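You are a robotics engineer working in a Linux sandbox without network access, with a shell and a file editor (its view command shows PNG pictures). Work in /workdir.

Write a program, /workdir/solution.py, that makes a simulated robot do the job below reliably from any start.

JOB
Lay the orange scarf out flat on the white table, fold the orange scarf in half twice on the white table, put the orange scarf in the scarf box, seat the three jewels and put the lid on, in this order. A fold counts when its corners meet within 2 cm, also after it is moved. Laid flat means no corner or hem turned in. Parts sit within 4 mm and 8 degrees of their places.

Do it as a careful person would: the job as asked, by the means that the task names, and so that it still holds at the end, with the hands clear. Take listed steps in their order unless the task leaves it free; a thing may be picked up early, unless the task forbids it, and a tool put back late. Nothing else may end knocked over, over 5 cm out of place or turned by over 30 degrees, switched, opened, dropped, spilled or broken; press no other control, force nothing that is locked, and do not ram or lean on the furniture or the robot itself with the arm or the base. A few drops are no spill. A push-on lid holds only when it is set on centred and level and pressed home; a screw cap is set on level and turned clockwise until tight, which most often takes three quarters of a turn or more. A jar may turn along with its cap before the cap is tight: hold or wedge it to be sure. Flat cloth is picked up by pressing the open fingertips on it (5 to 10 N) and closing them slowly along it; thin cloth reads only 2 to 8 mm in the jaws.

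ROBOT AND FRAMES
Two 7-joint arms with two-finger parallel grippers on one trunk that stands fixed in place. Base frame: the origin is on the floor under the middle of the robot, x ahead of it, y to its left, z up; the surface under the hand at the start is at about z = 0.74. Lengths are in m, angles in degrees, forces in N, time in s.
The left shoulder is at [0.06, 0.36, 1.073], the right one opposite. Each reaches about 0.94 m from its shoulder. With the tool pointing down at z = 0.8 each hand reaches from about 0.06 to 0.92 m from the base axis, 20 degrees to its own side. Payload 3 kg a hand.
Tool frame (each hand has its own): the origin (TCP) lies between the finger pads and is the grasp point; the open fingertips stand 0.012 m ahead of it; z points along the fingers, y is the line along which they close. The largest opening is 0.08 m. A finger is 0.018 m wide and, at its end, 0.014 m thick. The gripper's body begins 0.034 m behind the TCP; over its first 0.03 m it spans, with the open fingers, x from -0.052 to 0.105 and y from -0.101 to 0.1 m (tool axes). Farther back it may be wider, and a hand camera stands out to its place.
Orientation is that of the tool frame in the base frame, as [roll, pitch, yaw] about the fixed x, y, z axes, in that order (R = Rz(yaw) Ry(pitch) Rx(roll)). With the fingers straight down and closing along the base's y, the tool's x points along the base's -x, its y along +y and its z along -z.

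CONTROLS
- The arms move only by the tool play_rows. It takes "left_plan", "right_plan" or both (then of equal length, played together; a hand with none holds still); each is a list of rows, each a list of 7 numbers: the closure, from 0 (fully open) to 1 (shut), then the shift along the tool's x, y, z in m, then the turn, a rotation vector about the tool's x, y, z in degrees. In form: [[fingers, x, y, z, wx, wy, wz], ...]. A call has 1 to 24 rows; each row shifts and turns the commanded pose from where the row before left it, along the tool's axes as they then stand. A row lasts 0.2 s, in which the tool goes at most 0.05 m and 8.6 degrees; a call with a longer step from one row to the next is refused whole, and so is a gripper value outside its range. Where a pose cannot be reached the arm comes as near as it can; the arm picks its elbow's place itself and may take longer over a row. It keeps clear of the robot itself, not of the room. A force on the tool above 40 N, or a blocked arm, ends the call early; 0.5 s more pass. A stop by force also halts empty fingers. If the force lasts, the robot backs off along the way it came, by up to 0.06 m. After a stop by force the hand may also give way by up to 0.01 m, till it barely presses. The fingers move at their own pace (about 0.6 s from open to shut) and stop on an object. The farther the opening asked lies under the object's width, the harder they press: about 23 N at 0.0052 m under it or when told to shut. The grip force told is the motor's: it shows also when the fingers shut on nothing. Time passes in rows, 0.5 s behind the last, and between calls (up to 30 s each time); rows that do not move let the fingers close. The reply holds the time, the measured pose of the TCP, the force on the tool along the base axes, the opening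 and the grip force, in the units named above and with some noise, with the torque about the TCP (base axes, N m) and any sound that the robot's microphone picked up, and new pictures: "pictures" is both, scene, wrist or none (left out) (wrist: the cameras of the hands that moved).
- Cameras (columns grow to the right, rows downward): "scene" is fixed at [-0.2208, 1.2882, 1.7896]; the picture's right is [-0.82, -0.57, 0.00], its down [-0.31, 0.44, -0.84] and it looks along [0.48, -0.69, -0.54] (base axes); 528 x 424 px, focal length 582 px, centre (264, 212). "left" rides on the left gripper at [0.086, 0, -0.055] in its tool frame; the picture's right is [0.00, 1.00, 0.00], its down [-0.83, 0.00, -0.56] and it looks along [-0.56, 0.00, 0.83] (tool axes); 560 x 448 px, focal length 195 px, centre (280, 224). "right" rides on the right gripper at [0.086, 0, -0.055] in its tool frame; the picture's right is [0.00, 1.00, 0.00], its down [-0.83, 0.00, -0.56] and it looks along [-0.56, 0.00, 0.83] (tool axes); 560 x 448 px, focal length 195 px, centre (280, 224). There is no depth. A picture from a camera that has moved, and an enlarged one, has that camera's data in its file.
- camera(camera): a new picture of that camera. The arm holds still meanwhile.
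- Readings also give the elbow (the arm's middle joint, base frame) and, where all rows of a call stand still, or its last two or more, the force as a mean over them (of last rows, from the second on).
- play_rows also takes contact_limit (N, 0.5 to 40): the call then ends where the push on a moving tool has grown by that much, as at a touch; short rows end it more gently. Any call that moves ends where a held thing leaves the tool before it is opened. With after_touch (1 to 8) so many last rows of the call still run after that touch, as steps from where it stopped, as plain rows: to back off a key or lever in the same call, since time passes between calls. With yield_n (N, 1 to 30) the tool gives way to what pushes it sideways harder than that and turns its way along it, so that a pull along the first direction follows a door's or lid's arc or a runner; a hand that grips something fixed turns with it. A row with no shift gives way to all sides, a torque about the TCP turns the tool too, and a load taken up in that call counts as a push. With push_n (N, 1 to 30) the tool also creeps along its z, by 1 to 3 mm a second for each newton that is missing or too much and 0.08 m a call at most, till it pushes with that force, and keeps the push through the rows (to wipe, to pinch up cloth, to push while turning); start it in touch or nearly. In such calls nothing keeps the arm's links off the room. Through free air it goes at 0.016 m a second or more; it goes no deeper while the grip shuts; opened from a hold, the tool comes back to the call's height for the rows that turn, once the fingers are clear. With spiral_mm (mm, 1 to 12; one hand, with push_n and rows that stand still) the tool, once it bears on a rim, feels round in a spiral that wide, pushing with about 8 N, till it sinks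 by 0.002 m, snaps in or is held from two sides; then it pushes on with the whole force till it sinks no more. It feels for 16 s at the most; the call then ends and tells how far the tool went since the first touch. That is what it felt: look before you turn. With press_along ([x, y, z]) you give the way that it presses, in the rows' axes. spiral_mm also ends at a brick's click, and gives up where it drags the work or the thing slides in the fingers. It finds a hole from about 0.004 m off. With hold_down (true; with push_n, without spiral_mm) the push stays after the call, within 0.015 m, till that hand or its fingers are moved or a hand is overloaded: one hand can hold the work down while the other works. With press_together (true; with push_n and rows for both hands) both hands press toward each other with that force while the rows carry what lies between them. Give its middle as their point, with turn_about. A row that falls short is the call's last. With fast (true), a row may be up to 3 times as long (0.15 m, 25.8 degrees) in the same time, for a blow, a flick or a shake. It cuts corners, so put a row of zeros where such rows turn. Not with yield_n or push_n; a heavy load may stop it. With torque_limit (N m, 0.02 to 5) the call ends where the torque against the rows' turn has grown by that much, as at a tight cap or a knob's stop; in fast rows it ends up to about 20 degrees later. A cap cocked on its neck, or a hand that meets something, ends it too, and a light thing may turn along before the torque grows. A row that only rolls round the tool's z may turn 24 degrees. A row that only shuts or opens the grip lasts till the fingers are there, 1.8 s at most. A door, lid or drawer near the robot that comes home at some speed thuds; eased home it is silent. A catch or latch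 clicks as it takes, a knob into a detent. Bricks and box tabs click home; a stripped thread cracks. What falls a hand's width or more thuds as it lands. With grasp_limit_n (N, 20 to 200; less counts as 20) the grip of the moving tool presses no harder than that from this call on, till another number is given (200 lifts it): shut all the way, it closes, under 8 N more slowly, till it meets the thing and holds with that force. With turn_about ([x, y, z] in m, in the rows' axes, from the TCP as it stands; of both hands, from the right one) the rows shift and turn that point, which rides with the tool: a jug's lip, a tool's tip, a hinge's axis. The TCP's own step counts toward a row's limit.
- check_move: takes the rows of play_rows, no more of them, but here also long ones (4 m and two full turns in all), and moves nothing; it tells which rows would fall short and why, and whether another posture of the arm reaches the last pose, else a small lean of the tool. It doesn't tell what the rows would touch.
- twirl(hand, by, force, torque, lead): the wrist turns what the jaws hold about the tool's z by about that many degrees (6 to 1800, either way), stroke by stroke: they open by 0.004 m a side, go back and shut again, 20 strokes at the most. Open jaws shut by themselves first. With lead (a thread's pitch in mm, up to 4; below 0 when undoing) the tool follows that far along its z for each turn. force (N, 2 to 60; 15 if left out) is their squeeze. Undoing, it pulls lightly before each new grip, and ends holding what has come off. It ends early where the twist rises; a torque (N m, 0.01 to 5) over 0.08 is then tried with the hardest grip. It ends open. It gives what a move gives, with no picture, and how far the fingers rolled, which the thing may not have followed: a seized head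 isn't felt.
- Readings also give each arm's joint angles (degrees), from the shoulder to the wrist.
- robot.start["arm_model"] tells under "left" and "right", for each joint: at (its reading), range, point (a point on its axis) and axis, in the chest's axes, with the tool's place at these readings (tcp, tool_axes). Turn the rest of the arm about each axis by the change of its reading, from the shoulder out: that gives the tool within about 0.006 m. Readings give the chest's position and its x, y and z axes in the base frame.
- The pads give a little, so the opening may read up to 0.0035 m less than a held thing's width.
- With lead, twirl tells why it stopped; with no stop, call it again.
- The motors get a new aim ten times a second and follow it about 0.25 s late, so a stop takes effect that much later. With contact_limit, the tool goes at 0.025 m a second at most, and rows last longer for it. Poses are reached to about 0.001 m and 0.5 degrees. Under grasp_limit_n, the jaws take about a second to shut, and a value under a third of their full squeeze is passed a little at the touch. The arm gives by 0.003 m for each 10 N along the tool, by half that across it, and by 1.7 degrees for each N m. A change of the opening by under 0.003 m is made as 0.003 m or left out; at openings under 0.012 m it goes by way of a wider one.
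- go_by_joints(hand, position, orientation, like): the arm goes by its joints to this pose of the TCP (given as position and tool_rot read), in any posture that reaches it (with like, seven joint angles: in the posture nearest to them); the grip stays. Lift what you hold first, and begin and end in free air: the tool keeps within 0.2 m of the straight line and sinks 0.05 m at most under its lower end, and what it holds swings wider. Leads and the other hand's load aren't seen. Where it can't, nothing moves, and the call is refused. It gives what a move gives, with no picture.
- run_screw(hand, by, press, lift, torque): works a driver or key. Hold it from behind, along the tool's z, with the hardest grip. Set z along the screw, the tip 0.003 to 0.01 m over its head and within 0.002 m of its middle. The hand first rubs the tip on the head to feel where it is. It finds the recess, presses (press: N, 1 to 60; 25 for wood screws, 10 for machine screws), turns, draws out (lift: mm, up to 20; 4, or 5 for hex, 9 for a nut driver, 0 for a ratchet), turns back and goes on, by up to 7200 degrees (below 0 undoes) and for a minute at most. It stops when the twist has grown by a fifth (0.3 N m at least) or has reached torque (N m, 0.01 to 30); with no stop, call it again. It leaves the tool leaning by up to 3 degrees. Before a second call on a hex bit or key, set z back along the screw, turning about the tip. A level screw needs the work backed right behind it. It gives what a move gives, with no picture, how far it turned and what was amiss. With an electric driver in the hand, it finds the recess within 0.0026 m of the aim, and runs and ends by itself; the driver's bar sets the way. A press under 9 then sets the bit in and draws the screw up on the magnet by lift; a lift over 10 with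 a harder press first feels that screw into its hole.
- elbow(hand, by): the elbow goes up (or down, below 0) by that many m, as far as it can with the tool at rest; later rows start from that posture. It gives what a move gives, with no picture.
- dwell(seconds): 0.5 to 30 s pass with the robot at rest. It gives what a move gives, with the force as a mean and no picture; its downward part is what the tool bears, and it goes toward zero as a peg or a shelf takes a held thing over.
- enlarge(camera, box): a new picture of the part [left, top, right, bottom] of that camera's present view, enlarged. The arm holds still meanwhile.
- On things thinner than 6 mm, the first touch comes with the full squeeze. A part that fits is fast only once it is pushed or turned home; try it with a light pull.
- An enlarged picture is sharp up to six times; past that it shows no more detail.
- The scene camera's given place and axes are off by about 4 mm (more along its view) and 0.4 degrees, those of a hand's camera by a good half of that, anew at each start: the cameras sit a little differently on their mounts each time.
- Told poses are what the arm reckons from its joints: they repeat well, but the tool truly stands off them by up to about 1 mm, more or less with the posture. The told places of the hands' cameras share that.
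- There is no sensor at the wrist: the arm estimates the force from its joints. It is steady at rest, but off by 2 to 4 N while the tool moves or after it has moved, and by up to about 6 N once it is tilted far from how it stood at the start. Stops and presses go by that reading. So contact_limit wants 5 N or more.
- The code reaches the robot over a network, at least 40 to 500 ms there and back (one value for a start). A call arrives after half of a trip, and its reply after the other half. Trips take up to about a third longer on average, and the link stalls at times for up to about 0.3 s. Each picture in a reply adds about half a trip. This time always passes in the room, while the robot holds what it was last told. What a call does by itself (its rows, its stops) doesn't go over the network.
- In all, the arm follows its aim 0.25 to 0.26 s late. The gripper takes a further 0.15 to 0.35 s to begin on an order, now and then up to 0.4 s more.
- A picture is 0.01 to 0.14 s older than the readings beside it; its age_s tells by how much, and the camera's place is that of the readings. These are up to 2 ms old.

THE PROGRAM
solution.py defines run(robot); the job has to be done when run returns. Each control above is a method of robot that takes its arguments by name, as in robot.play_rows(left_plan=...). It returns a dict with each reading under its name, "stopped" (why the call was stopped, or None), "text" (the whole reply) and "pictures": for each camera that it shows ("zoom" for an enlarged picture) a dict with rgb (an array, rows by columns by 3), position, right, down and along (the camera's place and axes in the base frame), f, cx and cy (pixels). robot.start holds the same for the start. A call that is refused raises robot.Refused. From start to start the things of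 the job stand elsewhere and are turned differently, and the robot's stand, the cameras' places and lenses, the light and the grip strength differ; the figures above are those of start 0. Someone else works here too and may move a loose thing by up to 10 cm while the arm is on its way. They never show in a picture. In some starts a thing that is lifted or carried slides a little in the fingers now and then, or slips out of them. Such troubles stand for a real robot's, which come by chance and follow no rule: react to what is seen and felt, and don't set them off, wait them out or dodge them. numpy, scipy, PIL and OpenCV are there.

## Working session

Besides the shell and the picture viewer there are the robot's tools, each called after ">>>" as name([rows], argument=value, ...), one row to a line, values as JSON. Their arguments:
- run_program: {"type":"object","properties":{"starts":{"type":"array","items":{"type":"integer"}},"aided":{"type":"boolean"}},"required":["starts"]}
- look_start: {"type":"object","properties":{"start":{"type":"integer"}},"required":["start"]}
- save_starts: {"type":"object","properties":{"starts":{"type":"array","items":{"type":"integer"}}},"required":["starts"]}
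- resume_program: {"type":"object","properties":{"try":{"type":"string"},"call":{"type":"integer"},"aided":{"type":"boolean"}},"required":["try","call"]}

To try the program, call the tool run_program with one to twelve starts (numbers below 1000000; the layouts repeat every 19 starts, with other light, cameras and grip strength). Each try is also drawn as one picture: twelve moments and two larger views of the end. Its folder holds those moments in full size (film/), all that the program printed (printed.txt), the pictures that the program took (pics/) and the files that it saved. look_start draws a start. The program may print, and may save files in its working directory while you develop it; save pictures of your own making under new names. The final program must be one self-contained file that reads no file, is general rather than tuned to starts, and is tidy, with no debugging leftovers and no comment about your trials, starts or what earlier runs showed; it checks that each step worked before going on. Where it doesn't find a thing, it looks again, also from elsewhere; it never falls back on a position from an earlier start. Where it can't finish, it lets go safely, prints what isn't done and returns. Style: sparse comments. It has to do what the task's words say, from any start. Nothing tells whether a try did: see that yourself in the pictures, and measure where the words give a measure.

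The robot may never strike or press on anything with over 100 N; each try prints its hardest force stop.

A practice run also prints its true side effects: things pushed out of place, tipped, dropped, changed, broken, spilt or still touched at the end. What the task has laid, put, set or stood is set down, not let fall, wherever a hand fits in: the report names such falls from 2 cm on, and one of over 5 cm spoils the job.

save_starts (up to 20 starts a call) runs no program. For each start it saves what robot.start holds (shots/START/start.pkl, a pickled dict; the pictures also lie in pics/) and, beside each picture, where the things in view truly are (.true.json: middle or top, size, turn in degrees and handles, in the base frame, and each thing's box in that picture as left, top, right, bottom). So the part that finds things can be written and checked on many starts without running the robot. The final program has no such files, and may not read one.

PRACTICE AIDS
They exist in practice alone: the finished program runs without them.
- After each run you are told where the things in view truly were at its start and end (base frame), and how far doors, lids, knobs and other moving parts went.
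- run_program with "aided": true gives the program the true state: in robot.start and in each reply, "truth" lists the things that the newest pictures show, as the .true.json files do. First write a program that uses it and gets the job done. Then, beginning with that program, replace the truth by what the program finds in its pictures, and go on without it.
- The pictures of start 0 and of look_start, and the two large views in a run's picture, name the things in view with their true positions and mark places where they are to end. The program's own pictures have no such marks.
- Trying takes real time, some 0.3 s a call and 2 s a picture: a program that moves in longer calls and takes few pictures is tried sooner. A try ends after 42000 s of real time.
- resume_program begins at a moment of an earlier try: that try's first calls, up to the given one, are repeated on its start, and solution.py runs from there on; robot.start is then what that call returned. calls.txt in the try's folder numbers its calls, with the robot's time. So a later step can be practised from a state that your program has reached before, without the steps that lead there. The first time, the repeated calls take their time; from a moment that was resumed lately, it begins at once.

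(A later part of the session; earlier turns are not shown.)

```bash
cd /workdir && cat src/d_scarf.py
```

```text
# ---------------------------------------------------------------- the scarf

class Scarf:
    """Spreads, folds and packs the scarf."""

    INSET = 0.016
    NEAR_LEFT, NEAR_RIGHT, FAR_LEFT, FAR_RIGHT = (-1, 1), (-1, -1), (1, 1), (1, -1)
    SQUARE_ON = {'left': -90, 'right': 90}

    def __init__(self, rig, bench):
        self.rig, self.bench = rig, bench
        self.folds, self.packed, self.picks = 0, False, 0
        self.yaws, self.lane = self.SQUARE_ON, 0.0

    def holds(self, hand):
        return 0.0006 < self.rig.width[hand] < 0.02 and self.rig.gap[hand] < 0.001

    def outline(self, hand, x, y, z):
        """The points of the table that the scarf covers, seen from above."""
        edge = self.bench.edge
        self.rig.travel(hand, (edge + x, y), z, 0)
        grid = Frame((edge + 0.253, y)).grid((0.5, 0.8), 0.001)
        points = grid[cloth_mask(self.rig.look(hand).sample(raised(grid, TABLE + 0.002)), 0.001)]
        if len(points) < 3000:
            raise Trouble('the scarf is not where it was')
        return points

    def watch(self, y=None):
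        y = self.lane if y is None else y
        self.rig.park('right')
        for _ in range(2):
            points = self.outline('left', 0.12, max(y, -0.2), 1.13)
            y, before = points[:, 1].mean(), y
            if abs(y - before) < 0.1:
                break
        sheet = Sheet(points)
        D.cloth('watch', sheet.size, sheet.area, sheet.frame.yaw, np.array(list(sheet.missing.values())), [int(sheet.square_at(k)) for k in sheet.corner])  #D
        return sheet

    def pinch(self, spots, gap=0.044, force=7, shift=(0, 0)):
        """Presses open fingers on the cloth, closes them along it and lifts it a little."""
        rig = self.rig

        def height(hand, gap):
            return TABLE + TIP + 0.001 + (gap / 2 + 0.014) * abs(np.sin(np.radians(spots[hand].get('roll', 0))))

        rig.play({hand: dict(spot, z=max(0.84, rig.pose[hand][2] - 0.2), gap=gap) for hand, spot in spots.items()},
                 {**{hand: dict(z=height(hand, gap) + 0.015) for hand in spots}, 'step': 0.035},
                 {**{hand: dict(z=height(hand, gap)) for hand in spots}, 'step': 0.006})
        rig.play({**{hand: {} for hand in spots}, 'rows': 5}, push_n=force)
        for _ in range(4):
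            rig.gap.update({hand: min(rig.width[hand], gap) for hand in spots})
            left = max(rig.gap[hand] for hand in spots)
            shut = {hand: dict(gap=0, z=rig.pose[hand][2] + height(hand, 0) - height(hand, left),
                               xy=rig.pose[hand][:2] + np.asarray(shift) * left / gap) for hand in spots}
            if not rig.play({**shut, 'rows': 2 + int(left / 0.005)}, push_n=force):
                break
        rig.play({**{hand: dict(z=TABLE + TIP + 0.025) for hand in spots}, 'step': 0.012}, {'rows': 2}, grasp_limit_n=200)
        rig.look(next(iter(spots)), (140, 150, 420, 374)); D.cloth('pinched', {h: rig.width[h] for h in spots})  #D
        return all(self.holds(hand) for hand in spots)

    def seen_near(self, hand, xy, radius=0.07):
        """The points of the table round a place that the scarf covers, as one hand's camera sees them."""
        view = self.rig.look(hand, around=raised(xy, TABLE), radius=radius)
        grid = Frame(xy).grid((2 * radius, 2 * radius), 0.001)
        return grid[cloth_mask(view.sample(raised(grid, TABLE + 0.002)), 0.001) & (grid[..., 0] > self.bench.edge + 0.003)]

    def seen_corner(self, hand, guess, direction):
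        points = self.seen_near(hand, guess)
        if len(points) < 500:
            raise Trouble('a corner of the scarf was not seen')
        return points[np.argmax(points @ direction)]

    def pinch_layers(self, hand, corner, yaw, side, lean=0, inset=0.02):
        """Pinches all the layers at a corner, with the camera beyond it and the scarf to one side of the tool.

        The outer finger runs on the table and pushes the hems up, so the hand is rolled toward it.
        """
        rig = self.rig
        gap, shift = ((0.054, 0), (0.042, 0), (0.044, 0.012))[D.start % 3]
        self.loop = gap - 0.007
        for attempt in range(4):
            rig.play({hand: dict(xy=Frame(corner, yaw).at(inset, side * 0.02), z=0.86, yaw=yaw, lean=lean, roll=0, gap=gap)})
            frame = Frame(corner, yaw)
            local = frame.local(self.seen_near(hand, corner, 0.06)) * (1, side)
            if len(local) < 500:
                raise Trouble('a corner of the scarf was not seen')
            along = local[np.abs(local[:, 1] - 0.025) < 0.01, 0].min(initial=0.02) + inset
            across = local[np.abs(local[:, 0] - along) < 0.012, 1].min(initial=0.02)
            corner, hem = frame.at(along - inset, side * across), Frame(frame.at(along, side * across), yaw)
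            roll, force = ((2.5, 10), (2, 14), (3, 12), (1.5, 16))[attempt]
            D.cloth('layers', corner, roll, force)  #D
            spot = hem.at(0, side * (gap / 2 - 0.007))
            if self.pinch({hand: dict(xy=spot, roll=side * roll)}, gap, force, side * shift * hem.axes[1]):
                rig.play({hand: dict(xy=hem.at(0, side * 0.035), z=0.805, roll=0), 'step': 0.015}, {'rows': 1})
                patch = Frame(hem.at(-0.005, side * 0.006), yaw).grid((0.03, 0.03), 0.001)
                left_behind = Colours(rig.look(hand, around=raised(hem.xy, TABLE), radius=0.05).sample(raised(patch, TABLE))).orange.mean()
                D.cloth('behind', left_behind, rig.width[hand])  #D
                if left_behind < 0.05 and self.holds(hand):
                    return
            rig.play({hand: dict(xy=hem.at(0, side * 0.04), z=0.775, roll=0), 'step': 0.015})
            self.drop(hand)
        raise Trouble('the layers of the scarf were not pinched')

    def drop(self, *hands, gap=0.056):
        self.rig.play({hand: dict(gap=gap) for hand in hands}, {'rows': 3}, grasp_limit_n=200)
        self.rig.play({hand: dict(z=max(0.86, self.rig.pose[hand][2])) for hand in hands})

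    def both(self, width, x, z, step=0.045, lean=0):
        """A leg for the two hands side by side, x ahead of the table's edge."""
        return {'step': step, **{hand: within_reach(hand, (self.bench.edge + x, self.lane + SIDE[hand] * width / 2), z,
                                                    self.yaws[hand], lean) for hand in HANDS}}

    def haul(self, *legs):
        self.rig.play(*legs)
        if not all(self.holds(hand) for hand in HANDS if hand in legs[0]):
            raise Trouble('the scarf slipped from the fingers')

    def pick_up(self, sheet):
        """Lifts the scarf with the left hand by the sharpest tip of its outline."""
        tips = cv2.convexHull(sheet.points.astype(np.float32))[:, 0]
        options = []
        for tip in sorted(tips, key=lambda tip: sharpness(sheet.points, tip, 0.06)):
            along = inward(sheet.points, tip)
            xy = tip + 0.02 * along
            yaw = nearest(heading(along), -50, 180)
            if (reaches('left', xy) and self.bench.level(xy) == TABLE and self.bench.finger_room(xy, yaw, 0.06, 'scarf') > 0.003
                    and all(span(xy, other['xy']) > 0.04 for other in options)):
                options.append(dict(xy=xy, yaw=yaw))
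        if not options:
            raise Trouble('no part of the scarf can be pinched')
        spot = options[self.picks % len(options)]
        D.log('tip', spot['xy'], spot['yaw'])  #D
        if not self.pinch({'left': spot}, 0.06):
            self.picks += 1
            raise Trouble('the scarf was not pinched')
        self.haul({'left': dict(z=0.95), 'step': 0.03}, {'left': dict(xy=(0.53, np.clip(spot['xy'][1], 0, 0.3)), z=1.28)})

    def take_trailing_corner(self):
        """Draws the hanging scarf over the table's edge; the right hand takes the corner that comes last."""
        rig, edge = self.rig, self.bench.edge

        def leg(x, y, z, step, roll=0):
            pose = within_reach('left', (edge + x, self.lane + y), z, -50)
            return {'left': dict(pose, lean=pose['lean'] + roll * 0.75, roll=pose['roll'] - roll * 0.65), 'step': step}

        def trailing():
            points = self.outline('right', 0.12, self.lane - 0.12, 1.02)
            behind = points[(points - rig.pose['left'][:2]) @ toward(50) < 0]
            if len(behind) < 500:
                raise Trouble('the trailing scarf was not seen')
            tip = behind[np.argmax(span(behind, rig.pose['left']))]
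            D.cloth('trail', tip, heading(inward(points, tip)), sharpness(points, tip, 0.05))  #D
            return tip, inward(points, tip)

        self.haul(leg(-0.06, -0.05, 1.26, 0.048), leg(-0.06, -0.15, 1.02, 0.048), leg(0.33, 0.1, 0.94, 0.035),
                  leg(0.36, 0.27, 0.85, 0.035, 18))
        tip, along = trailing()
        for height in (0.95, 1.03):
            if tip[0] < edge + 0.025:
                self.haul(leg(0.4, 0.25, height, 0.035, 18), leg(0.4, 0.3, 0.85, 0.035, 18))
                tip, along = trailing()
        for inset, roll in ((0.02, 1.5), (0.03, 0), (0.016, 3)):
            if self.pinch({'right': dict(xy=tip + inset * along, yaw=max(heading(along) - 90, -75), roll=roll)}):
                return
            self.drop('right')
            tip, along = trailing()
        raise Trouble('the trailing corner was not pinched')

    def stretch(self, least, most, z):
        """Draws the hands apart till the scarf is taut, and tells how far apart they are then."""
        self.haul(self.both(least, 0.2, z), {'rows': 2})
        self.rig.play(self.both(most, 0.2, z, 0.005), contact_limit=10)
        D.log('taut', least, span(self.rig.pose['left'], self.rig.pose['right']), dict(self.rig.width))  #D
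        return span(self.rig.pose['left'], self.rig.pose['right'])

    def lay_triangle(self):
        """Lays the scarf down from its taut diagonal, so that a neighbour of the right hand's corner points outward."""
        rig = self.rig
        self.yaws = {'left': 0, 'right': 0}
        width = self.stretch(min(0.42, span(rig.pose['left'], rig.pose['right'])), 0.48, 1.1) - 0.025
        self.haul(self.both(width, 0.2, 1.1), self.both(width, 0.42, 1.07), self.both(width, 0.35, 0.99, 0.03),
                  self.both(width, 0.12, 0.81, 0.035), self.both(width, 0.035, 0.78, 0.03))
        self.drop('left', gap=0.04)

    def take_apex(self):
        """Pinches the top layer at the triangle's tip with the left hand."""
        rig = self.rig
        for lean, inset in ((12, 0.016), (8, 0.028), (15, 0.022)):
            points = self.outline('left', 0.17, self.lane + 0.1, 1.1)
            apex = points[np.argmax(points[:, 0])]
            hem = heading(apex - rig.pose['right'][:2])
            D.cloth('apex', apex, hem, span(apex, rig.pose['right']), heading(inward(points, apex)), sharpness(points, apex, 0.05))  #D
            spot = within_reach('left', Frame(apex, hem).at(-inset, self.INSET), TABLE + TIP, hem - 90, lean)
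            if self.pinch({'left': spot}) and rig.width['left'] < 0.0025:
                return
            self.drop('left')
        raise Trouble('the second corner was not pinched')

    def open_out(self, sheet):
        """Gets two neighbouring corners of the crumpled scarf into the hands, and tells how far apart they may go."""
        bench = self.bench
        self.pick_up(sheet)
        if len(bench.jewels) < len(POCKETS) or bench.in_the_way():
            self.haul({'left': dict(xy=(0.56, 0.45), z=1.36)})
            bench.clear_with_right()
        self.take_trailing_corner()
        self.lay_triangle()
        self.take_apex()
        self.yaws = {'left': 0, 'right': 45}
        return self.stretch(0.28, 0.35, 1.14) - 0.015

    def take_hem(self, left, right, side):
        """Lifts two corners; the scarf lies beyond them (side 1) or on the robot's side of them (side -1)."""
        yaw = heading(left - right) - 90
        spots = {hand: dict(xy=Frame(corner, yaw).at(side * self.INSET, -self.INSET * SIDE[hand]),
                            yaw=yaw + self.SQUARE_ON[hand], lean=0, roll=0) for hand, corner in zip(HANDS, (left, right))}
        if not self.pinch(spots):
            self.drop(*HANDS)
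            raise Trouble('a corner of the scarf was not pinched')
        self.yaws = self.SQUARE_ON
        self.haul({hand: within_reach(hand, spot['xy'], 0.95, spot['yaw']) for hand, spot in spots.items()})
        return min(span(left, right), SCARF) - 2 * self.INSET


    def spread_over_edge(self, width):
        """Lets the scarf hang before the table and draws it over the edge onto the top."""
        self.haul(self.both(width, 0.15, 1.14), self.both(width, -0.03, 1.12), self.both(width, -0.03, 0.95),
                  self.both(width, 0.17, 0.79, 0.03), self.both(width, 0.36, 0.78, 0.03))
        self.drop(*HANDS)

    def spread_from_afar(self, width):
        """Lets the scarf hang from its near hem and lays it down again toward the robot."""
        self.haul(self.both(width, 0.2, 1.14), self.both(width, 0.47, 1.11), {'rows': 3}, self.both(width, 0.38, 1.04, 0.03),
                  self.both(width, 0.15, 0.82, 0.03), self.both(width, 0.08, 0.78, 0.025))
        self.drop(*HANDS)

    def lay_flat(self, sheet):
        """Works on the scarf till it lies flat in the work area."""
        for _ in range(6):
            far = [sheet.corner[key] for key in (self.FAR_LEFT, self.FAR_RIGHT)]
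            if sheet.is_flat():
                return sheet
            if sheet.has_hem(self.NEAR_LEFT, self.NEAR_RIGHT):
                self.spread_from_afar(self.take_hem(sheet.corner[self.NEAR_LEFT], sheet.corner[self.NEAR_RIGHT], 1))
            elif sheet.has_hem(self.FAR_LEFT, self.FAR_RIGHT) and all(map(reaches, HANDS, far, (0.03, 0.03))):
                self.spread_over_edge(self.take_hem(*far, -1))
            else:
                self.spread_over_edge(self.open_out(sheet))
            sheet = self.watch()
        raise Trouble('the scarf did not come to lie flat')

    def lay_on(self, guesses, width, overhang, pose):
        """Lets the held end down on two lying corners; it comes to lie by the overhang beyond the fingers."""
        rig = self.rig
        across = unit(guesses['left'] - guesses['right'])
        ahead = np.array([-across[1], across[0]])
        ahead *= np.sign(ahead @ (guesses['left'] - rig.pose['left'][:2]))
        ends = {hand: self.seen_corner(hand, guesses[hand], ahead + SIDE[hand] * across) for hand in HANDS}
        D.cloth('hem', ends['left'], ends['right'], dict(rig.width))  #D
        across = unit(ends['left'] - ends['right'])
        ahead = unit(ahead - across * (ahead @ across))
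        spots = {hand: ends['left'] - across * (self.INSET + width * (hand == 'right')) - overhang * ahead for hand in HANDS}
        self.haul(*[{'step': step, **{hand: pose(hand, spots[hand] - short * ahead, z) for hand in HANDS}}
                    for short, z, step in ((0.045, 0.825, 0.025), (0.0, 0.78, 0.015))])
        self.drop(*HANDS)

    def first_fold(self, sheet):
        """Draws the lower half of the hanging scarf onto the table and lays the upper half back over it."""
        width = self.take_hem(sheet.corner[self.NEAR_LEFT], sheet.corner[self.NEAR_RIGHT], 1)
        self.haul(*[self.both(width, *leg) for leg in ((0.1, 1.1), (-0.03, 1.1), (-0.03, 1.0), (0.15, 0.85, 0.03),
                                                       (0.365, 0.81, 0.03), (0.325, 0.845, 0.025), (0.225, 0.865, 0.025))])
        self.lay_on({hand: np.array([self.bench.edge + 0.07, self.rig.pose[hand][1]]) for hand in HANDS}, width, 0.028,
                    lambda hand, xy, z: within_reach(hand, xy, z, self.SQUARE_ON[hand]))
        sheet = self.watch()
        if not sheet.matches((SCARF / 2, SCARF), 0.016, 0.025):
            raise Trouble('the first fold is not true')
        return sheet

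    def second_fold(self, sheet):
        """Takes the right end, both hands leaning apart, and carries it over onto the left end."""
        rig, yaw = self.rig, sheet.frame.yaw

        def apart(hand, xy, z):
            if hand == 'right':
                return within_reach(hand, xy, z, yaw + 180, 12)
            return within_reach(hand, xy, z, yaw, np.interp(xy[1], (-0.08, 0.14), (36, 20)))

        self.pinch_layers('left', sheet.corner[self.NEAR_RIGHT], yaw, 1)
        guess = sheet.corner[self.FAR_RIGHT]
        rig.play({'left': dict(z=0.788, lean=35), 'right': dict(xy=guess + (0.04, -0.03), z=0.9, yaw=180 + yaw, lean=8)})
        self.pinch_layers('right', self.seen_corner('right', guess, (1, -1)), 180 + yaw, -1, 8, 0.014)
        width = sheet.size[0] - 0.036
        for along, z in ((-0.09, 0.83), (-0.02, 0.855), (0.04, 0.855)):
            spots = {hand: sheet.frame.at(-SIDE[hand] * width / 2, along) for hand in HANDS}
            self.haul({**{hand: apart(hand, spots[hand], z) for hand in HANDS}, 'step': 0.025})
        self.lay_on({'left': sheet.corner[self.NEAR_LEFT], 'right': sheet.corner[self.FAR_LEFT]}, width, self.loop - 0.005, apart)
        for h, k in (('left', self.NEAR_LEFT), ('right', self.FAR_LEFT)): rig.look(h, around=raised(sheet.corner[k], TABLE), radius=0.07)  #D
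        D.cloth('fold2')  #D
        sheet = self.watch(sheet.frame.xy[1] + 0.08)
        if not sheet.matches(SCARF / 2, 0.025, 0.035):
            raise Trouble('the second fold is not true')
        return sheet

    def pack(self, sheet):
        rig, box = self.rig, self.bench.box
        inside = Frame(box.at(*INSIDE), box.yaw)
        key, turn, side, hang = ((self.NEAR_LEFT, -90, 1, True), (self.NEAR_LEFT, 0, -1, False),
                                 (self.FAR_RIGHT, -180, -1, True), (self.FAR_LEFT, -90, -1, False))[D.start % 4]
        yaw, out = sheet.frame.yaw + turn, sheet.frame.yaw + heading(key)
        self.pinch_layers('left', sheet.corner[key], yaw, side)
        ways = box.yaw + np.array([45, 135, 225, 315])
        wish = out if hang else (out + heading(inside.xy - sheet.frame.xy)) / 2
        way = nearest(min(ways, key=lambda a: abs(nearest(a, wish) - wish)), out)
        yaw = np.clip(yaw + way - out, -190, 90)
        at = lambda ahead, z, step=0.02: {'left': within_reach('left', inside.xy + ahead * toward(way), z, yaw), 'step': step}
        if hang:
            self.haul({'left': dict(xy=sheet.frame.xy, z=0.95), 'step': 0.025}, {'left': dict(z=1.04), 'step': 0.025}, at(-0.115, 1.04, 0.03), {'rows': 4}, at(-0.115, 0.97))
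        else:
            self.haul({'left': dict(z=0.85), 'step': 0.02}, at(-0.13, 0.86), at(-0.04, 0.84))
        rig.look('left', FULL); D.cloth('over', way, out)  #D
        self.haul(at(0.04, 0.82), at(0.085, 0.78, 0.012))
        rig.look('left', FULL); D.cloth('in')  #D
        self.drop('left', gap=0.045)
        self.bench.measure('left', box, BOX_SIZE, BOX_TOP, nearest(box.yaw, 0, 90))
        D.cloth('packed')  #D

    def fold_and_pack(self):
        bench = self.bench
        bench.clear_with_left()
        self.lane = bench.work.xy[1]
        sheet = self.watch(bench.cloth[:, 1].mean() if len(bench.cloth) else None)
        if not sheet.matches(((SCARF, SCARF), (SCARF / 2, SCARF), (SCARF / 2, SCARF / 2))[self.folds], 0.02, 0.03):
            self.folds = 0
        if self.folds == 0:
            sheet = self.first_fold(self.lay_flat(sheet))
            self.folds = 1
        if self.folds == 1:
            sheet = self.second_fold(sheet)
            self.folds = 2
        self.pack(sheet)
        self.packed = True
        bench.cloth = bench.cloth[:0]

    def let_go(self):
        """Lowers the scarf onto the work area if a hand has it."""
        rig, bench = self.rig, self.bench
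        hands = [hand for hand in HANDS if self.holds(hand) and hand not in bench.held]
        if len(hands) == 2:
            rig.play({hands.pop(): dict(gap=0.03)}, {'rows': 3}, grasp_limit_n=200)
        for hand in hands:
            bench.let_go(OTHER[hand])
            rig.park(OTHER[hand])
            if rig.pose[hand][2] > 0.79 or rig.pose[hand][0] < bench.edge + 0.03:
                x, y = bench.edge + 0.16, bench.work.xy[1]
                yaw = nearest(rig.pose[hand][3], easy_yaw(hand, (x, y)), 180)
                rig.play({hand: within_reach(hand, rig.pose[hand][:2], max(rig.pose[hand][2], 1.2), rig.pose[hand][3])},
                         {hand: within_reach(hand, (x, y - 0.08), 1.24, yaw)},
                         {hand: within_reach(hand, (x, y + 0.08), 0.785, yaw), 'step': 0.03})
            self.drop(hand, gap=0.03)


def let_go(bench, scarf):
    """Empties both hands as gently as it can."""
    for step in (scarf.let_go, lambda: bench.let_go('left'), lambda: bench.let_go('right'), lambda: bench.rig.park(*HANDS)):
        for _ in range(3):
            try:
                step()
                break
            except Trouble as trouble:
                print(f'While letting go: {trouble}.')


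def run(robot):
    rig = Rig(robot)
    bench = Bench(rig)
    scarf = Scarf(rig, bench)
    for _ in range(14):
        try:
            bench.prepare()
            if not scarf.packed:
                scarf.fold_and_pack()
            for name in POCKETS:
                if name not in bench.seated:
                    bench.seat(name)
            bench.close_box()
            break
        except SystemExit: return  #D
        except Trouble as trouble:
            print(f'Trying again: {trouble}.')
            D.trouble(trouble, rig)  #D
            let_go(bench, scarf)
    try:
        rig.park(*HANDS)
    except Trouble as trouble:
        print(f'While taking the hands away: {trouble}.')
    undone = ['folding and packing the scarf'] * (not scarf.packed)
    undone += [f'seating the {name}' for name in POCKETS if name not in bench.seated] + ['putting the lid on'] * (not bench.closed)
    print(f'Not done: {", ".join(undone)}.' if undone else 'Done.')
_run = run  #D
def run(robot):  #D
    try: _run(robot)  #D
    except SystemExit: pass  #D
    except Exception: import traceback; D.log('CRASH', traceback.format_exc())  #D
```

```bash
cd /workdir && cat src/a_base.py src/dev.py
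```

```text
"""Lays the scarf flat, folds it twice, packs it with the three jewels and closes the box."""
import cv2
import numpy as np
from scipy import ndimage
from scipy.optimize import least_squares
from scipy.spatial import cKDTree
from scipy.spatial.transform import Rotation

HANDS = ('left', 'right')
SIDE = {'left': 1, 'right': -1}
OTHER = {'left': 'right', 'right': 'left'}
OPEN = 0.08
TIP = 0.012
CAMERA_OFFSET = 0.086
REACH = 0.785
WIDE, FULL = (105, 0, 455, 280), (0, 0, 560, 448)
CARRY = 0.062

TABLE = 0.74
TABLE_SIZE = (0.51, 1.28)
SCARF = 0.35
BOX_SIZE, BOX_TOP = np.array([0.222, 0.278]), TABLE + 0.046
LID_SIZE, LID_TOP = np.array([0.231, 0.287]), TABLE + 0.020
INSERT_TOP = TABLE + 0.029
INSIDE = (0.0, -0.028)
POCKETS = {'ring': (-0.068, 0.108), 'round brooch': (0.0, 0.108), 'square brooch': (0.068, 0.108)}
WIDTH = {'ring': 0.029, 'round brooch': 0.040, 'square brooch': 0.028, 'lid': 0.025}
HEIGHT = {'ring': 0.024, 'round brooch': 0.018, 'square brooch': 0.017, 'lid': 0.043}
DEPTH = {'ring': 0.013, 'round brooch': 0.008, 'square brooch': 0.008, 'lid': 0.018}


class Trouble(Exception):
    """A step did not work out."""


# ---------------------------------------------------------------- geometry

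def unit(v):
    return np.asarray(v, float) / np.linalg.norm(v)


def heading(v):
    return float(np.degrees(np.arctan2(v[1], v[0])))


def toward(yaw):
    return np.array([np.cos(np.radians(yaw)), np.sin(np.radians(yaw))])


def span(p, q):
    return np.linalg.norm(np.asarray(p)[..., :2] - np.asarray(q)[..., :2], axis=-1)


def nearest(angle, to, period=360):
    return to + (angle - to + period / 2) % period - period / 2


def raised(xy, z):
    xy = np.asarray(xy, float)
    return np.concatenate([xy, np.broadcast_to(z, xy.shape[:-1])[..., None]], -1)


def shoulder(hand):
    return np.array([0.06, 0.36 * SIDE[hand]])


def reaches(hand, xy, beyond=0.0):
    """Whether a hand gets to a place on the table with its fingers down; tilted, it gets a little beyond."""
    return span(xy, shoulder(hand)) < REACH + beyond


def easy_yaw(hand, xy):
    """The yaw at which the wrist is in the middle of its range."""
    return heading(np.asarray(xy)[:2] - shoulder(hand)) - 45 * SIDE[hand]


def tool_axes(pose):
    return Rotation.from_euler('ZXY', [pose[3], pose[5], 180 - pose[4]], degrees=True).as_matrix()


def within_reach(hand, xy, z, yaw, lean=0.0):
    """A pose whose fingers point outward just as far as the arm needs to get there."""
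    away = toward(heading(np.asarray(xy) - shoulder(hand)) - yaw)
    for tilt in range(0, 44, 2):
        pose = np.array([*xy, z, yaw, lean + tilt * away[0], tilt * away[1]])
        fingers = tool_axes(pose)[:, 2]
        wrist = pose[:3] - 0.21 * fingers - raised(shoulder(hand), 1.073)
        if np.hypot(wrist @ fingers, np.linalg.norm(np.cross(wrist, fingers)) - 0.088) < 0.7:
            break
    return dict(xy=xy, z=z, yaw=yaw, lean=pose[4], roll=pose[5])


class Frame:
    """A place and a turn on the table."""

    def __init__(self, xy, yaw=0.0):
        self.xy, self.yaw = np.array(xy[:2], float), float(yaw)
        self.axes = np.array([toward(yaw), toward(yaw + 90)])

    def at(self, a, b):
        return self.xy + np.stack(np.broadcast_arrays(a, b), -1) @ self.axes

    def local(self, points):
        return (np.asarray(points)[..., :2] - self.xy) @ self.axes.T

    def distance(self, points, size):
        beyond = np.abs(self.local(points)) - np.asarray(size) / 2
        return np.linalg.norm(np.maximum(beyond, 0), axis=-1) + np.minimum(beyond.max(-1), 0)

    def border(self, size):
        along, end = np.linspace(-0.5, 0.5, 25), np.full(25, 0.5)
        return self.at(np.r_[along, along, end, -end] * size[0], np.r_[end, -end, along, along] * size[1])

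    def grid(self, size, step):
        a, b = (np.arange(-s / 2, s / 2, step) + step / 2 for s in size)
        return self.at(a[:, None], b[None, :])


def rectangle(points, yaw=None):
    """The smallest rectangle round the points: its first axis is the one nearest yaw, or the short one."""
    centre, size, angle = cv2.minAreaRect((points * 1000).astype(np.float32))
    size = np.array(size) / 1000
    swap = size[0] > size[1] if yaw is None else abs(nearest(angle, yaw, 180) - yaw) > 45
    if swap:
        size, angle = size[::-1], angle + 90
    return Frame(np.array(centre) / 1000, nearest(angle, yaw or 0, 180)), size


# ---------------------------------------------------------------- vision

class View:
    """A picture with its camera, and with the table's colour made neutral."""

    def __init__(self, picture, white, mount):
        self.rgb = cv2.GaussianBlur((picture['rgb'] / white).astype(np.float32), (0, 0), 0.7)
        self.focal = picture['f']
        self.centre = np.array([picture['cx'], picture['cy']]) - 0.5
        self.told = (np.array(picture['position'], float),
                     np.array([picture['right'], picture['down'], picture['along']], float).T)
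        self.set_mount(mount)

    def set_mount(self, mount):
        origin, axes = self.told
        self.origin = origin + axes @ mount[:3]
        self.axes = axes @ Rotation.from_rotvec(mount[3:]).as_matrix()

    def pixel(self, points):
        local = (points - self.origin) @ self.axes
        return self.centre + self.focal * local[..., :2] / np.maximum(local[..., 2:], 1e-4)

    def ray(self, pixels):
        return raised((pixels - self.centre) / self.focal, 1.0) @ self.axes.T

    def on_level(self, pixels, z):
        ray = self.ray(pixels)
        return self.origin[:2] + ray[..., :2] * ((z - self.origin[2]) / ray[..., 2])[..., None]

    def sample(self, points):
        """The colours at a grid of points; black where they are out of view."""
        pixels = np.clip(self.pixel(points), -9, 9999).astype(np.float32)
        return cv2.remap(self.rgb, pixels[..., 0], pixels[..., 1], cv2.INTER_LINEAR)


def table_white(picture):
    """The colour cast of a picture from above, read off the table top."""
    view = View(picture, np.ones(3), np.zeros(6))
    pixels = view.sample(raised(Frame((0.63, 0.7 * view.origin[1])).grid((0.38, 0.6), 0.004), TABLE)).reshape(-1, 3)
    pale = pixels[(pixels.min(1) > 0.64 * pixels.max(1)) & (pixels.max(1) < 252)]
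    return np.median(pale / pale[:, :1], 0)


class Colours:
    """Colour classes of a white-balanced picture."""

    def __init__(self, rgb):
        red, green, blue = np.moveaxis(rgb + 2.0, -1, 0)
        self.seen = rgb.sum(-1) > 0
        self.warmth = warmth = 1 - blue / red
        hue = (green - blue) / np.maximum(red - blue, 1)
        lit = red > 22
        self.orange = lit & (warmth > 0.4) & (hue > 0.3) & (hue < 0.57)
        self.gold = lit & (warmth > 0.42) & (hue >= 0.59) & (hue < 0.9)
        self.red = lit & (green < 0.82 * red) & (abs(blue - green) < 0.22 * (red - green))
        self.pink = (red > 130) & (green > 0.6 * red) & (green < 0.88 * red) & (blue > green)
        self.teal = (green > 1.4 * red) & (green > 45)
        self.purple = (green < 0.8 * red) & (blue - green > 0.35 * (red - green))
        self.warm = (warmth > 0.15) & (hue > 0.25) & (hue < 0.9)


def disc(radius):
    return cv2.getStructuringElement(cv2.MORPH_ELLIPSE, (2 * max(1, round(radius)) + 1,) * 2)


def morph(mask, operation, radius):
    return cv2.morphologyEx(mask.astype(np.uint8), operation, disc(radius)).astype(bool)


def blobs(mask, least):
    """The connected parts of a mask that have at least so many cells, the largest first."""
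    labels, _ = ndimage.label(mask)
    sizes = np.bincount(labels.ravel())[1:]
    return [labels == i + 1 for i in np.argsort(-sizes) if sizes[i] >= least]


def convex(mask):
    hull = cv2.convexHull(cv2.findNonZero(mask.astype(np.uint8)))
    return cv2.fillConvexPoly(np.zeros(mask.shape, np.uint8), hull, 1).astype(bool)


def cloth_mask(rgb, step):
    colours = Colours(rgb)
    core = morph(colours.orange, cv2.MORPH_OPEN, 0.002 / step)
    body = blobs(morph(core, cv2.MORPH_CLOSE, 0.009 / step), 4e-4 / step ** 2)
    if not body:
        return np.zeros_like(core)
    fringe = morph(body[0], cv2.MORPH_DILATE, 0.012 / step) & colours.warm
    jewel = morph(colours.gold & (colours.warmth > 0.5), cv2.MORPH_OPEN, 0.001 / step)
    mask = morph((body[0] & core) | (fringe & ~jewel), cv2.MORPH_OPEN, 0.001 / step)
    return ndimage.binary_fill_holes(blobs(mask, 1)[0])


def table_border(view, frame, width, depth):
    """How far along the frame's first axis the bright table top begins."""
    grid = frame.grid((depth, width), 0.002)
    rgb = view.sample(raised(grid, TABLE))
    light = rgb.min(-1)
    rise = np.where((rgb[4:, :, 0] > 0) & (rgb[:-4, :, 0] > 0), light[4:] - light[:-4], 0)
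    profile = np.median(rise, 1)
    if profile.max() < 25:
        raise Trouble('the edge of the table was not seen')
    return frame.local(grid[np.argmax(profile) + 2, 0])[0]


def rim_pixels(view, frame, size, top, reach):
    """Pixels on the outline of a purple cuboid, with the side and the height of each."""
    found = []
    blur = 14
    step = 2.5 * np.linalg.norm(raised(frame.xy, top) - view.origin) / view.focal / (blur - 2)
    inward = np.arange(reach + blur * step, -reach - blur * step, -step)
    for axis in (0, 1):
        for sign in (-1, 1):
            wall_shows = sign * frame.local(view.origin)[axis] > size[axis] / 2
            z = TABLE if wall_shows else top
            across = sign * (size[axis] / 2 + inward)[None, :]
            along = np.linspace(-0.42, 0.42, 28)[:, None] * size[1 - axis]
            points = raised(frame.at(*((across, along) if axis == 0 else (along, across))), z)
            rgb = view.sample(points)
            colours = Colours(rgb)
            for line, green, purple, seen in zip(points, rgb[..., 1], colours.purple, colours.seen):
                first = np.argmax(purple)
                if not blur < first < len(line) - blur or not seen[first - blur:first + blur + 1].all():
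                    continue
                drop = np.maximum(-np.diff(green[first - blur:first + blur + 1]), 0) ** 2
                if green[first - blur] > 1.3 * green[first + blur]:
                    edge = first - blur + 0.5 + drop @ np.arange(len(drop)) / drop.sum()
                    found.append([*view.pixel(line[0] + edge * (line[1] - line[0])), z, axis, sign])
    return np.array(found).reshape(-1, 5)


def rim_errors(view, rim, frame, size):
    axis = rim[:, 3].astype(int)
    local = frame.local(view.on_level(rim[:, :2], rim[:, 2]))
    return rim[:, 4] * local[np.arange(len(rim)), axis] - size[axis] / 2


def fit_cuboid(view, frame, size, top):
    """Refines the place of the box or the lid on its outline; None if the outline does not fit."""
    for reach in (0.04, 0.015, 0.008):
        rim = rim_pixels(view, frame, size, top, reach)
        if min((rim[:, 3] == axis).sum() for axis in (0, 1)) < 16:
            return None
        fit = least_squares(lambda v: rim_errors(view, rim, Frame(v, v[2]), size), [*frame.xy, frame.yaw],
                            loss='soft_l1', f_scale=0.002, x_scale=[1, 1, 400])
        frame = Frame(fit.x, fit.x[2])
    return frame if np.median(np.abs(fit.fun)) < 0.004 and len(rim) > 50 else None


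def find_cuboids(view, area):
    """The box and the lid among the purple things on the table."""
    step, found = 0.003, {}
    grid = area.grid(TABLE_SIZE, step)
    purple = Colours(view.sample(raised(grid, TABLE + 0.03))).purple
    purple = sum(blobs(purple, 12), np.zeros_like(purple))
    for group in blobs(morph(purple, cv2.MORPH_DILATE, 0.03 / step), 0.02 / step ** 2):
        blob = group & purple
        frame, size = rectangle(grid[blob])
        if np.abs(size - LID_SIZE).max() > 0.05:
            continue
        solid = blob.sum() * step ** 2 > 0.55 * size.prod()
        frame = fit_cuboid(view, frame, *((LID_SIZE, LID_TOP) if solid else (BOX_SIZE, BOX_TOP)))
        if frame:
            found['lid' if solid else 'box'] = frame
    return found


def turned_to_insert(view, box):
    """The box's frame with its second axis toward the insert."""
    def warmth(end):
        strip = Frame(box.at(0, end * 0.1), box.yaw).grid((0.16, 0.04), 0.003)
        colours = Colours(view.sample(raised(strip, INSERT_TOP)))
        return np.median(colours.warmth[~colours.purple])
    return box if warmth(1) > warmth(-1) else Frame(box.xy, box.yaw + 180)


def find_jewels(view, grid, step, floor=TABLE, allowed=True):
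    """The jewels that show on a grid over the table, as the points that each covers."""
    colours = Colours(view.sample(raised(grid, floor + 0.016)))
    found = {}

    def take(name, mask, least, most):
        mask = mask & allowed
        for group in blobs(morph(mask, cv2.MORPH_DILATE, 0.004 / step), least / step ** 2):
            blob = convex(group & mask)
            if least < blob.sum() * step ** 2 < most and (group & mask).sum() > 0.2 * blob.sum():
                found[name] = grid[blob]
                return

    red = morph((colours.red | colours.pink) & allowed, cv2.MORPH_OPEN, 0.002 / step)
    cloth = morph(colours.orange, cv2.MORPH_OPEN, 0.004 / step)
    take('round brooch', morph(colours.teal, cv2.MORPH_OPEN, 0.002 / step), 3e-4, 16e-4)
    take('square brooch', red, 2e-4, 9e-4)
    take('ring', colours.gold & ~morph(red, cv2.MORPH_DILATE, 0.016 / step) & ~morph(cloth, cv2.MORPH_CLOSE, 0.008 / step),
         3.5e-4, 16e-4)
    return found


def sharpness(points, tip, radius):
    """The share of a disc round the tip that the cloth covers: a quarter at a flat corner."""
    return (span(points, tip) < radius).sum() * 1e-6 / (np.pi * radius ** 2)


def inward(points, tip):
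    return unit(points[span(points, tip) < 0.05].mean(0) - tip)


class Sheet:
    """The scarf from above: its points a millimetre apart, the rectangle round them and their corners."""

    def __init__(self, points):
        self.points = points
        self.frame, self.size = rectangle(points, 0)
        self.area = len(points) * 1e-6
        local = self.frame.local(points)
        self.corner, self.missing = {}, {}
        for key in ((-1, 1), (-1, -1), (1, 1), (1, -1)):
            self.corner[key] = points[np.argmax(local @ key)]
            self.missing[key] = span(self.corner[key], self.frame.at(*(key * self.size / 2)))

    def square_at(self, key):
        return all(0.19 < sharpness(self.points, self.corner[key], radius) < most for radius, most in ((0.025, 0.35), (0.06, 0.3)))

    def has_hem(self, left, right):
        """Whether two neighbouring corners lie flat, with a whole hem between them."""
        ends = self.corner[left], self.corner[right]
        line = np.linspace(*ends, 30)
        return (abs(span(*ends) - SCARF) < 0.02 and self.square_at(left) and self.square_at(right)
                and cKDTree(self.points[::7]).query(line)[0].max() < 0.025)

    def matches(self, size, slack, corner_slack):
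        return (np.abs(self.size - size).max() < slack and max(self.missing.values()) < corner_slack
                and self.area > 0.9 * self.size.prod())

    def is_flat(self):
        corners = np.array([self.corner[key] for key in ((-1, 1), (-1, -1), (1, -1), (1, 1))])
        return (np.abs(span(corners, np.roll(corners, 1, 0)) - SCARF).max() < 0.016 and self.area > 0.98 * SCARF ** 2
                and all(self.square_at(key) for key in self.corner))


import os, pickle, sys, time  #D
class Dev:  #D
    def __init__(s):  #D
        s.truth, s.t, s.pics, s.cap = {}, 0, [], 130  #D
        try: s.start = int(os.getcwd().split('start')[-1])  #D
        except ValueError: s.start = 0  #D
        s.var = s.start // 19; s.t0 = time.time()  #D
    def log(s, *a):  #D
        f = lambda v: np.round(v, 4).tolist() if isinstance(v, (np.ndarray, float, np.floating)) else v  #D
        print(f'{s.t:5.0f}|{(time.time() - s.t0) / 60:.0f}', *map(f, a), file=open('log.txt', 'a'))  #D
    def reply(s, r):  #D
        s.t = r.get('clock', s.t); s.last = r  #D
        if time.time() - s.t0 > s.cap * 60: s.cap = 1e9; s.log('CAP'); raise SystemExit  #D
        if r.get('truth'): s.truth = {**s.truth, **{t['name']: t for t in r['truth']}}  #D
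        ex = [x[:170] for x in r.get('text', '').split('\n') if not x.startswith(('left_', 'right_', 'chest', 'clock', 'left joints allow', 'right joints allow', 'stops so far')) and 'changed by as much as was asked' not in x]  #D
        if ex and s.t and 'zoom' not in r.get('pictures', {}): s.log('   TEXT', ex)  #D
    def picture(s, r, hand, rig):  #D
        s.reply(r)  #D
        s.pics.append(dict(pic=r['pictures']['zoom'], tag=sys._getframe(2).f_code.co_name, hand=hand, t=s.t, truth=s.truth, pose=dict(rig.pose), mount=rig.mount[hand], white=rig.white.get(hand)))  #D
        pickle.dump(s.pics[-1], open('log.pkl', 'ab'))  #D
    def cloth(s, tag, *a):  #D
        t = s.truth.get('orange scarf', {})  #D
        s.log(tag, *a, str(t.get('own_corners')).replace(' ', '').replace('0.', '.'), t.get('lies_open'))  #D
    def trouble(s, trouble, rig):  #D
        import traceback; s.log('TROUBLE', trouble, [f.name for f in traceback.extract_tb(sys.exc_info()[2])], {h: p.round(3).tolist() for h, p in rig.pose.items()}, rig.width)  #D
    def true(s, name):  #D
        t = s.truth.get({'ring': 'scarf ring', 'box': 'scarf box', 'lid': 'scarf box lid'}.get(name, name), {})  #D
        return t.get('centre'), t.get('yaw'), t.get('tilt')  #D
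D = Dev()  #D
def print(*a, _p=print, **k):  #D
    _p(*a, **{'file': open('log.txt', 'a'), **k})  #D
```

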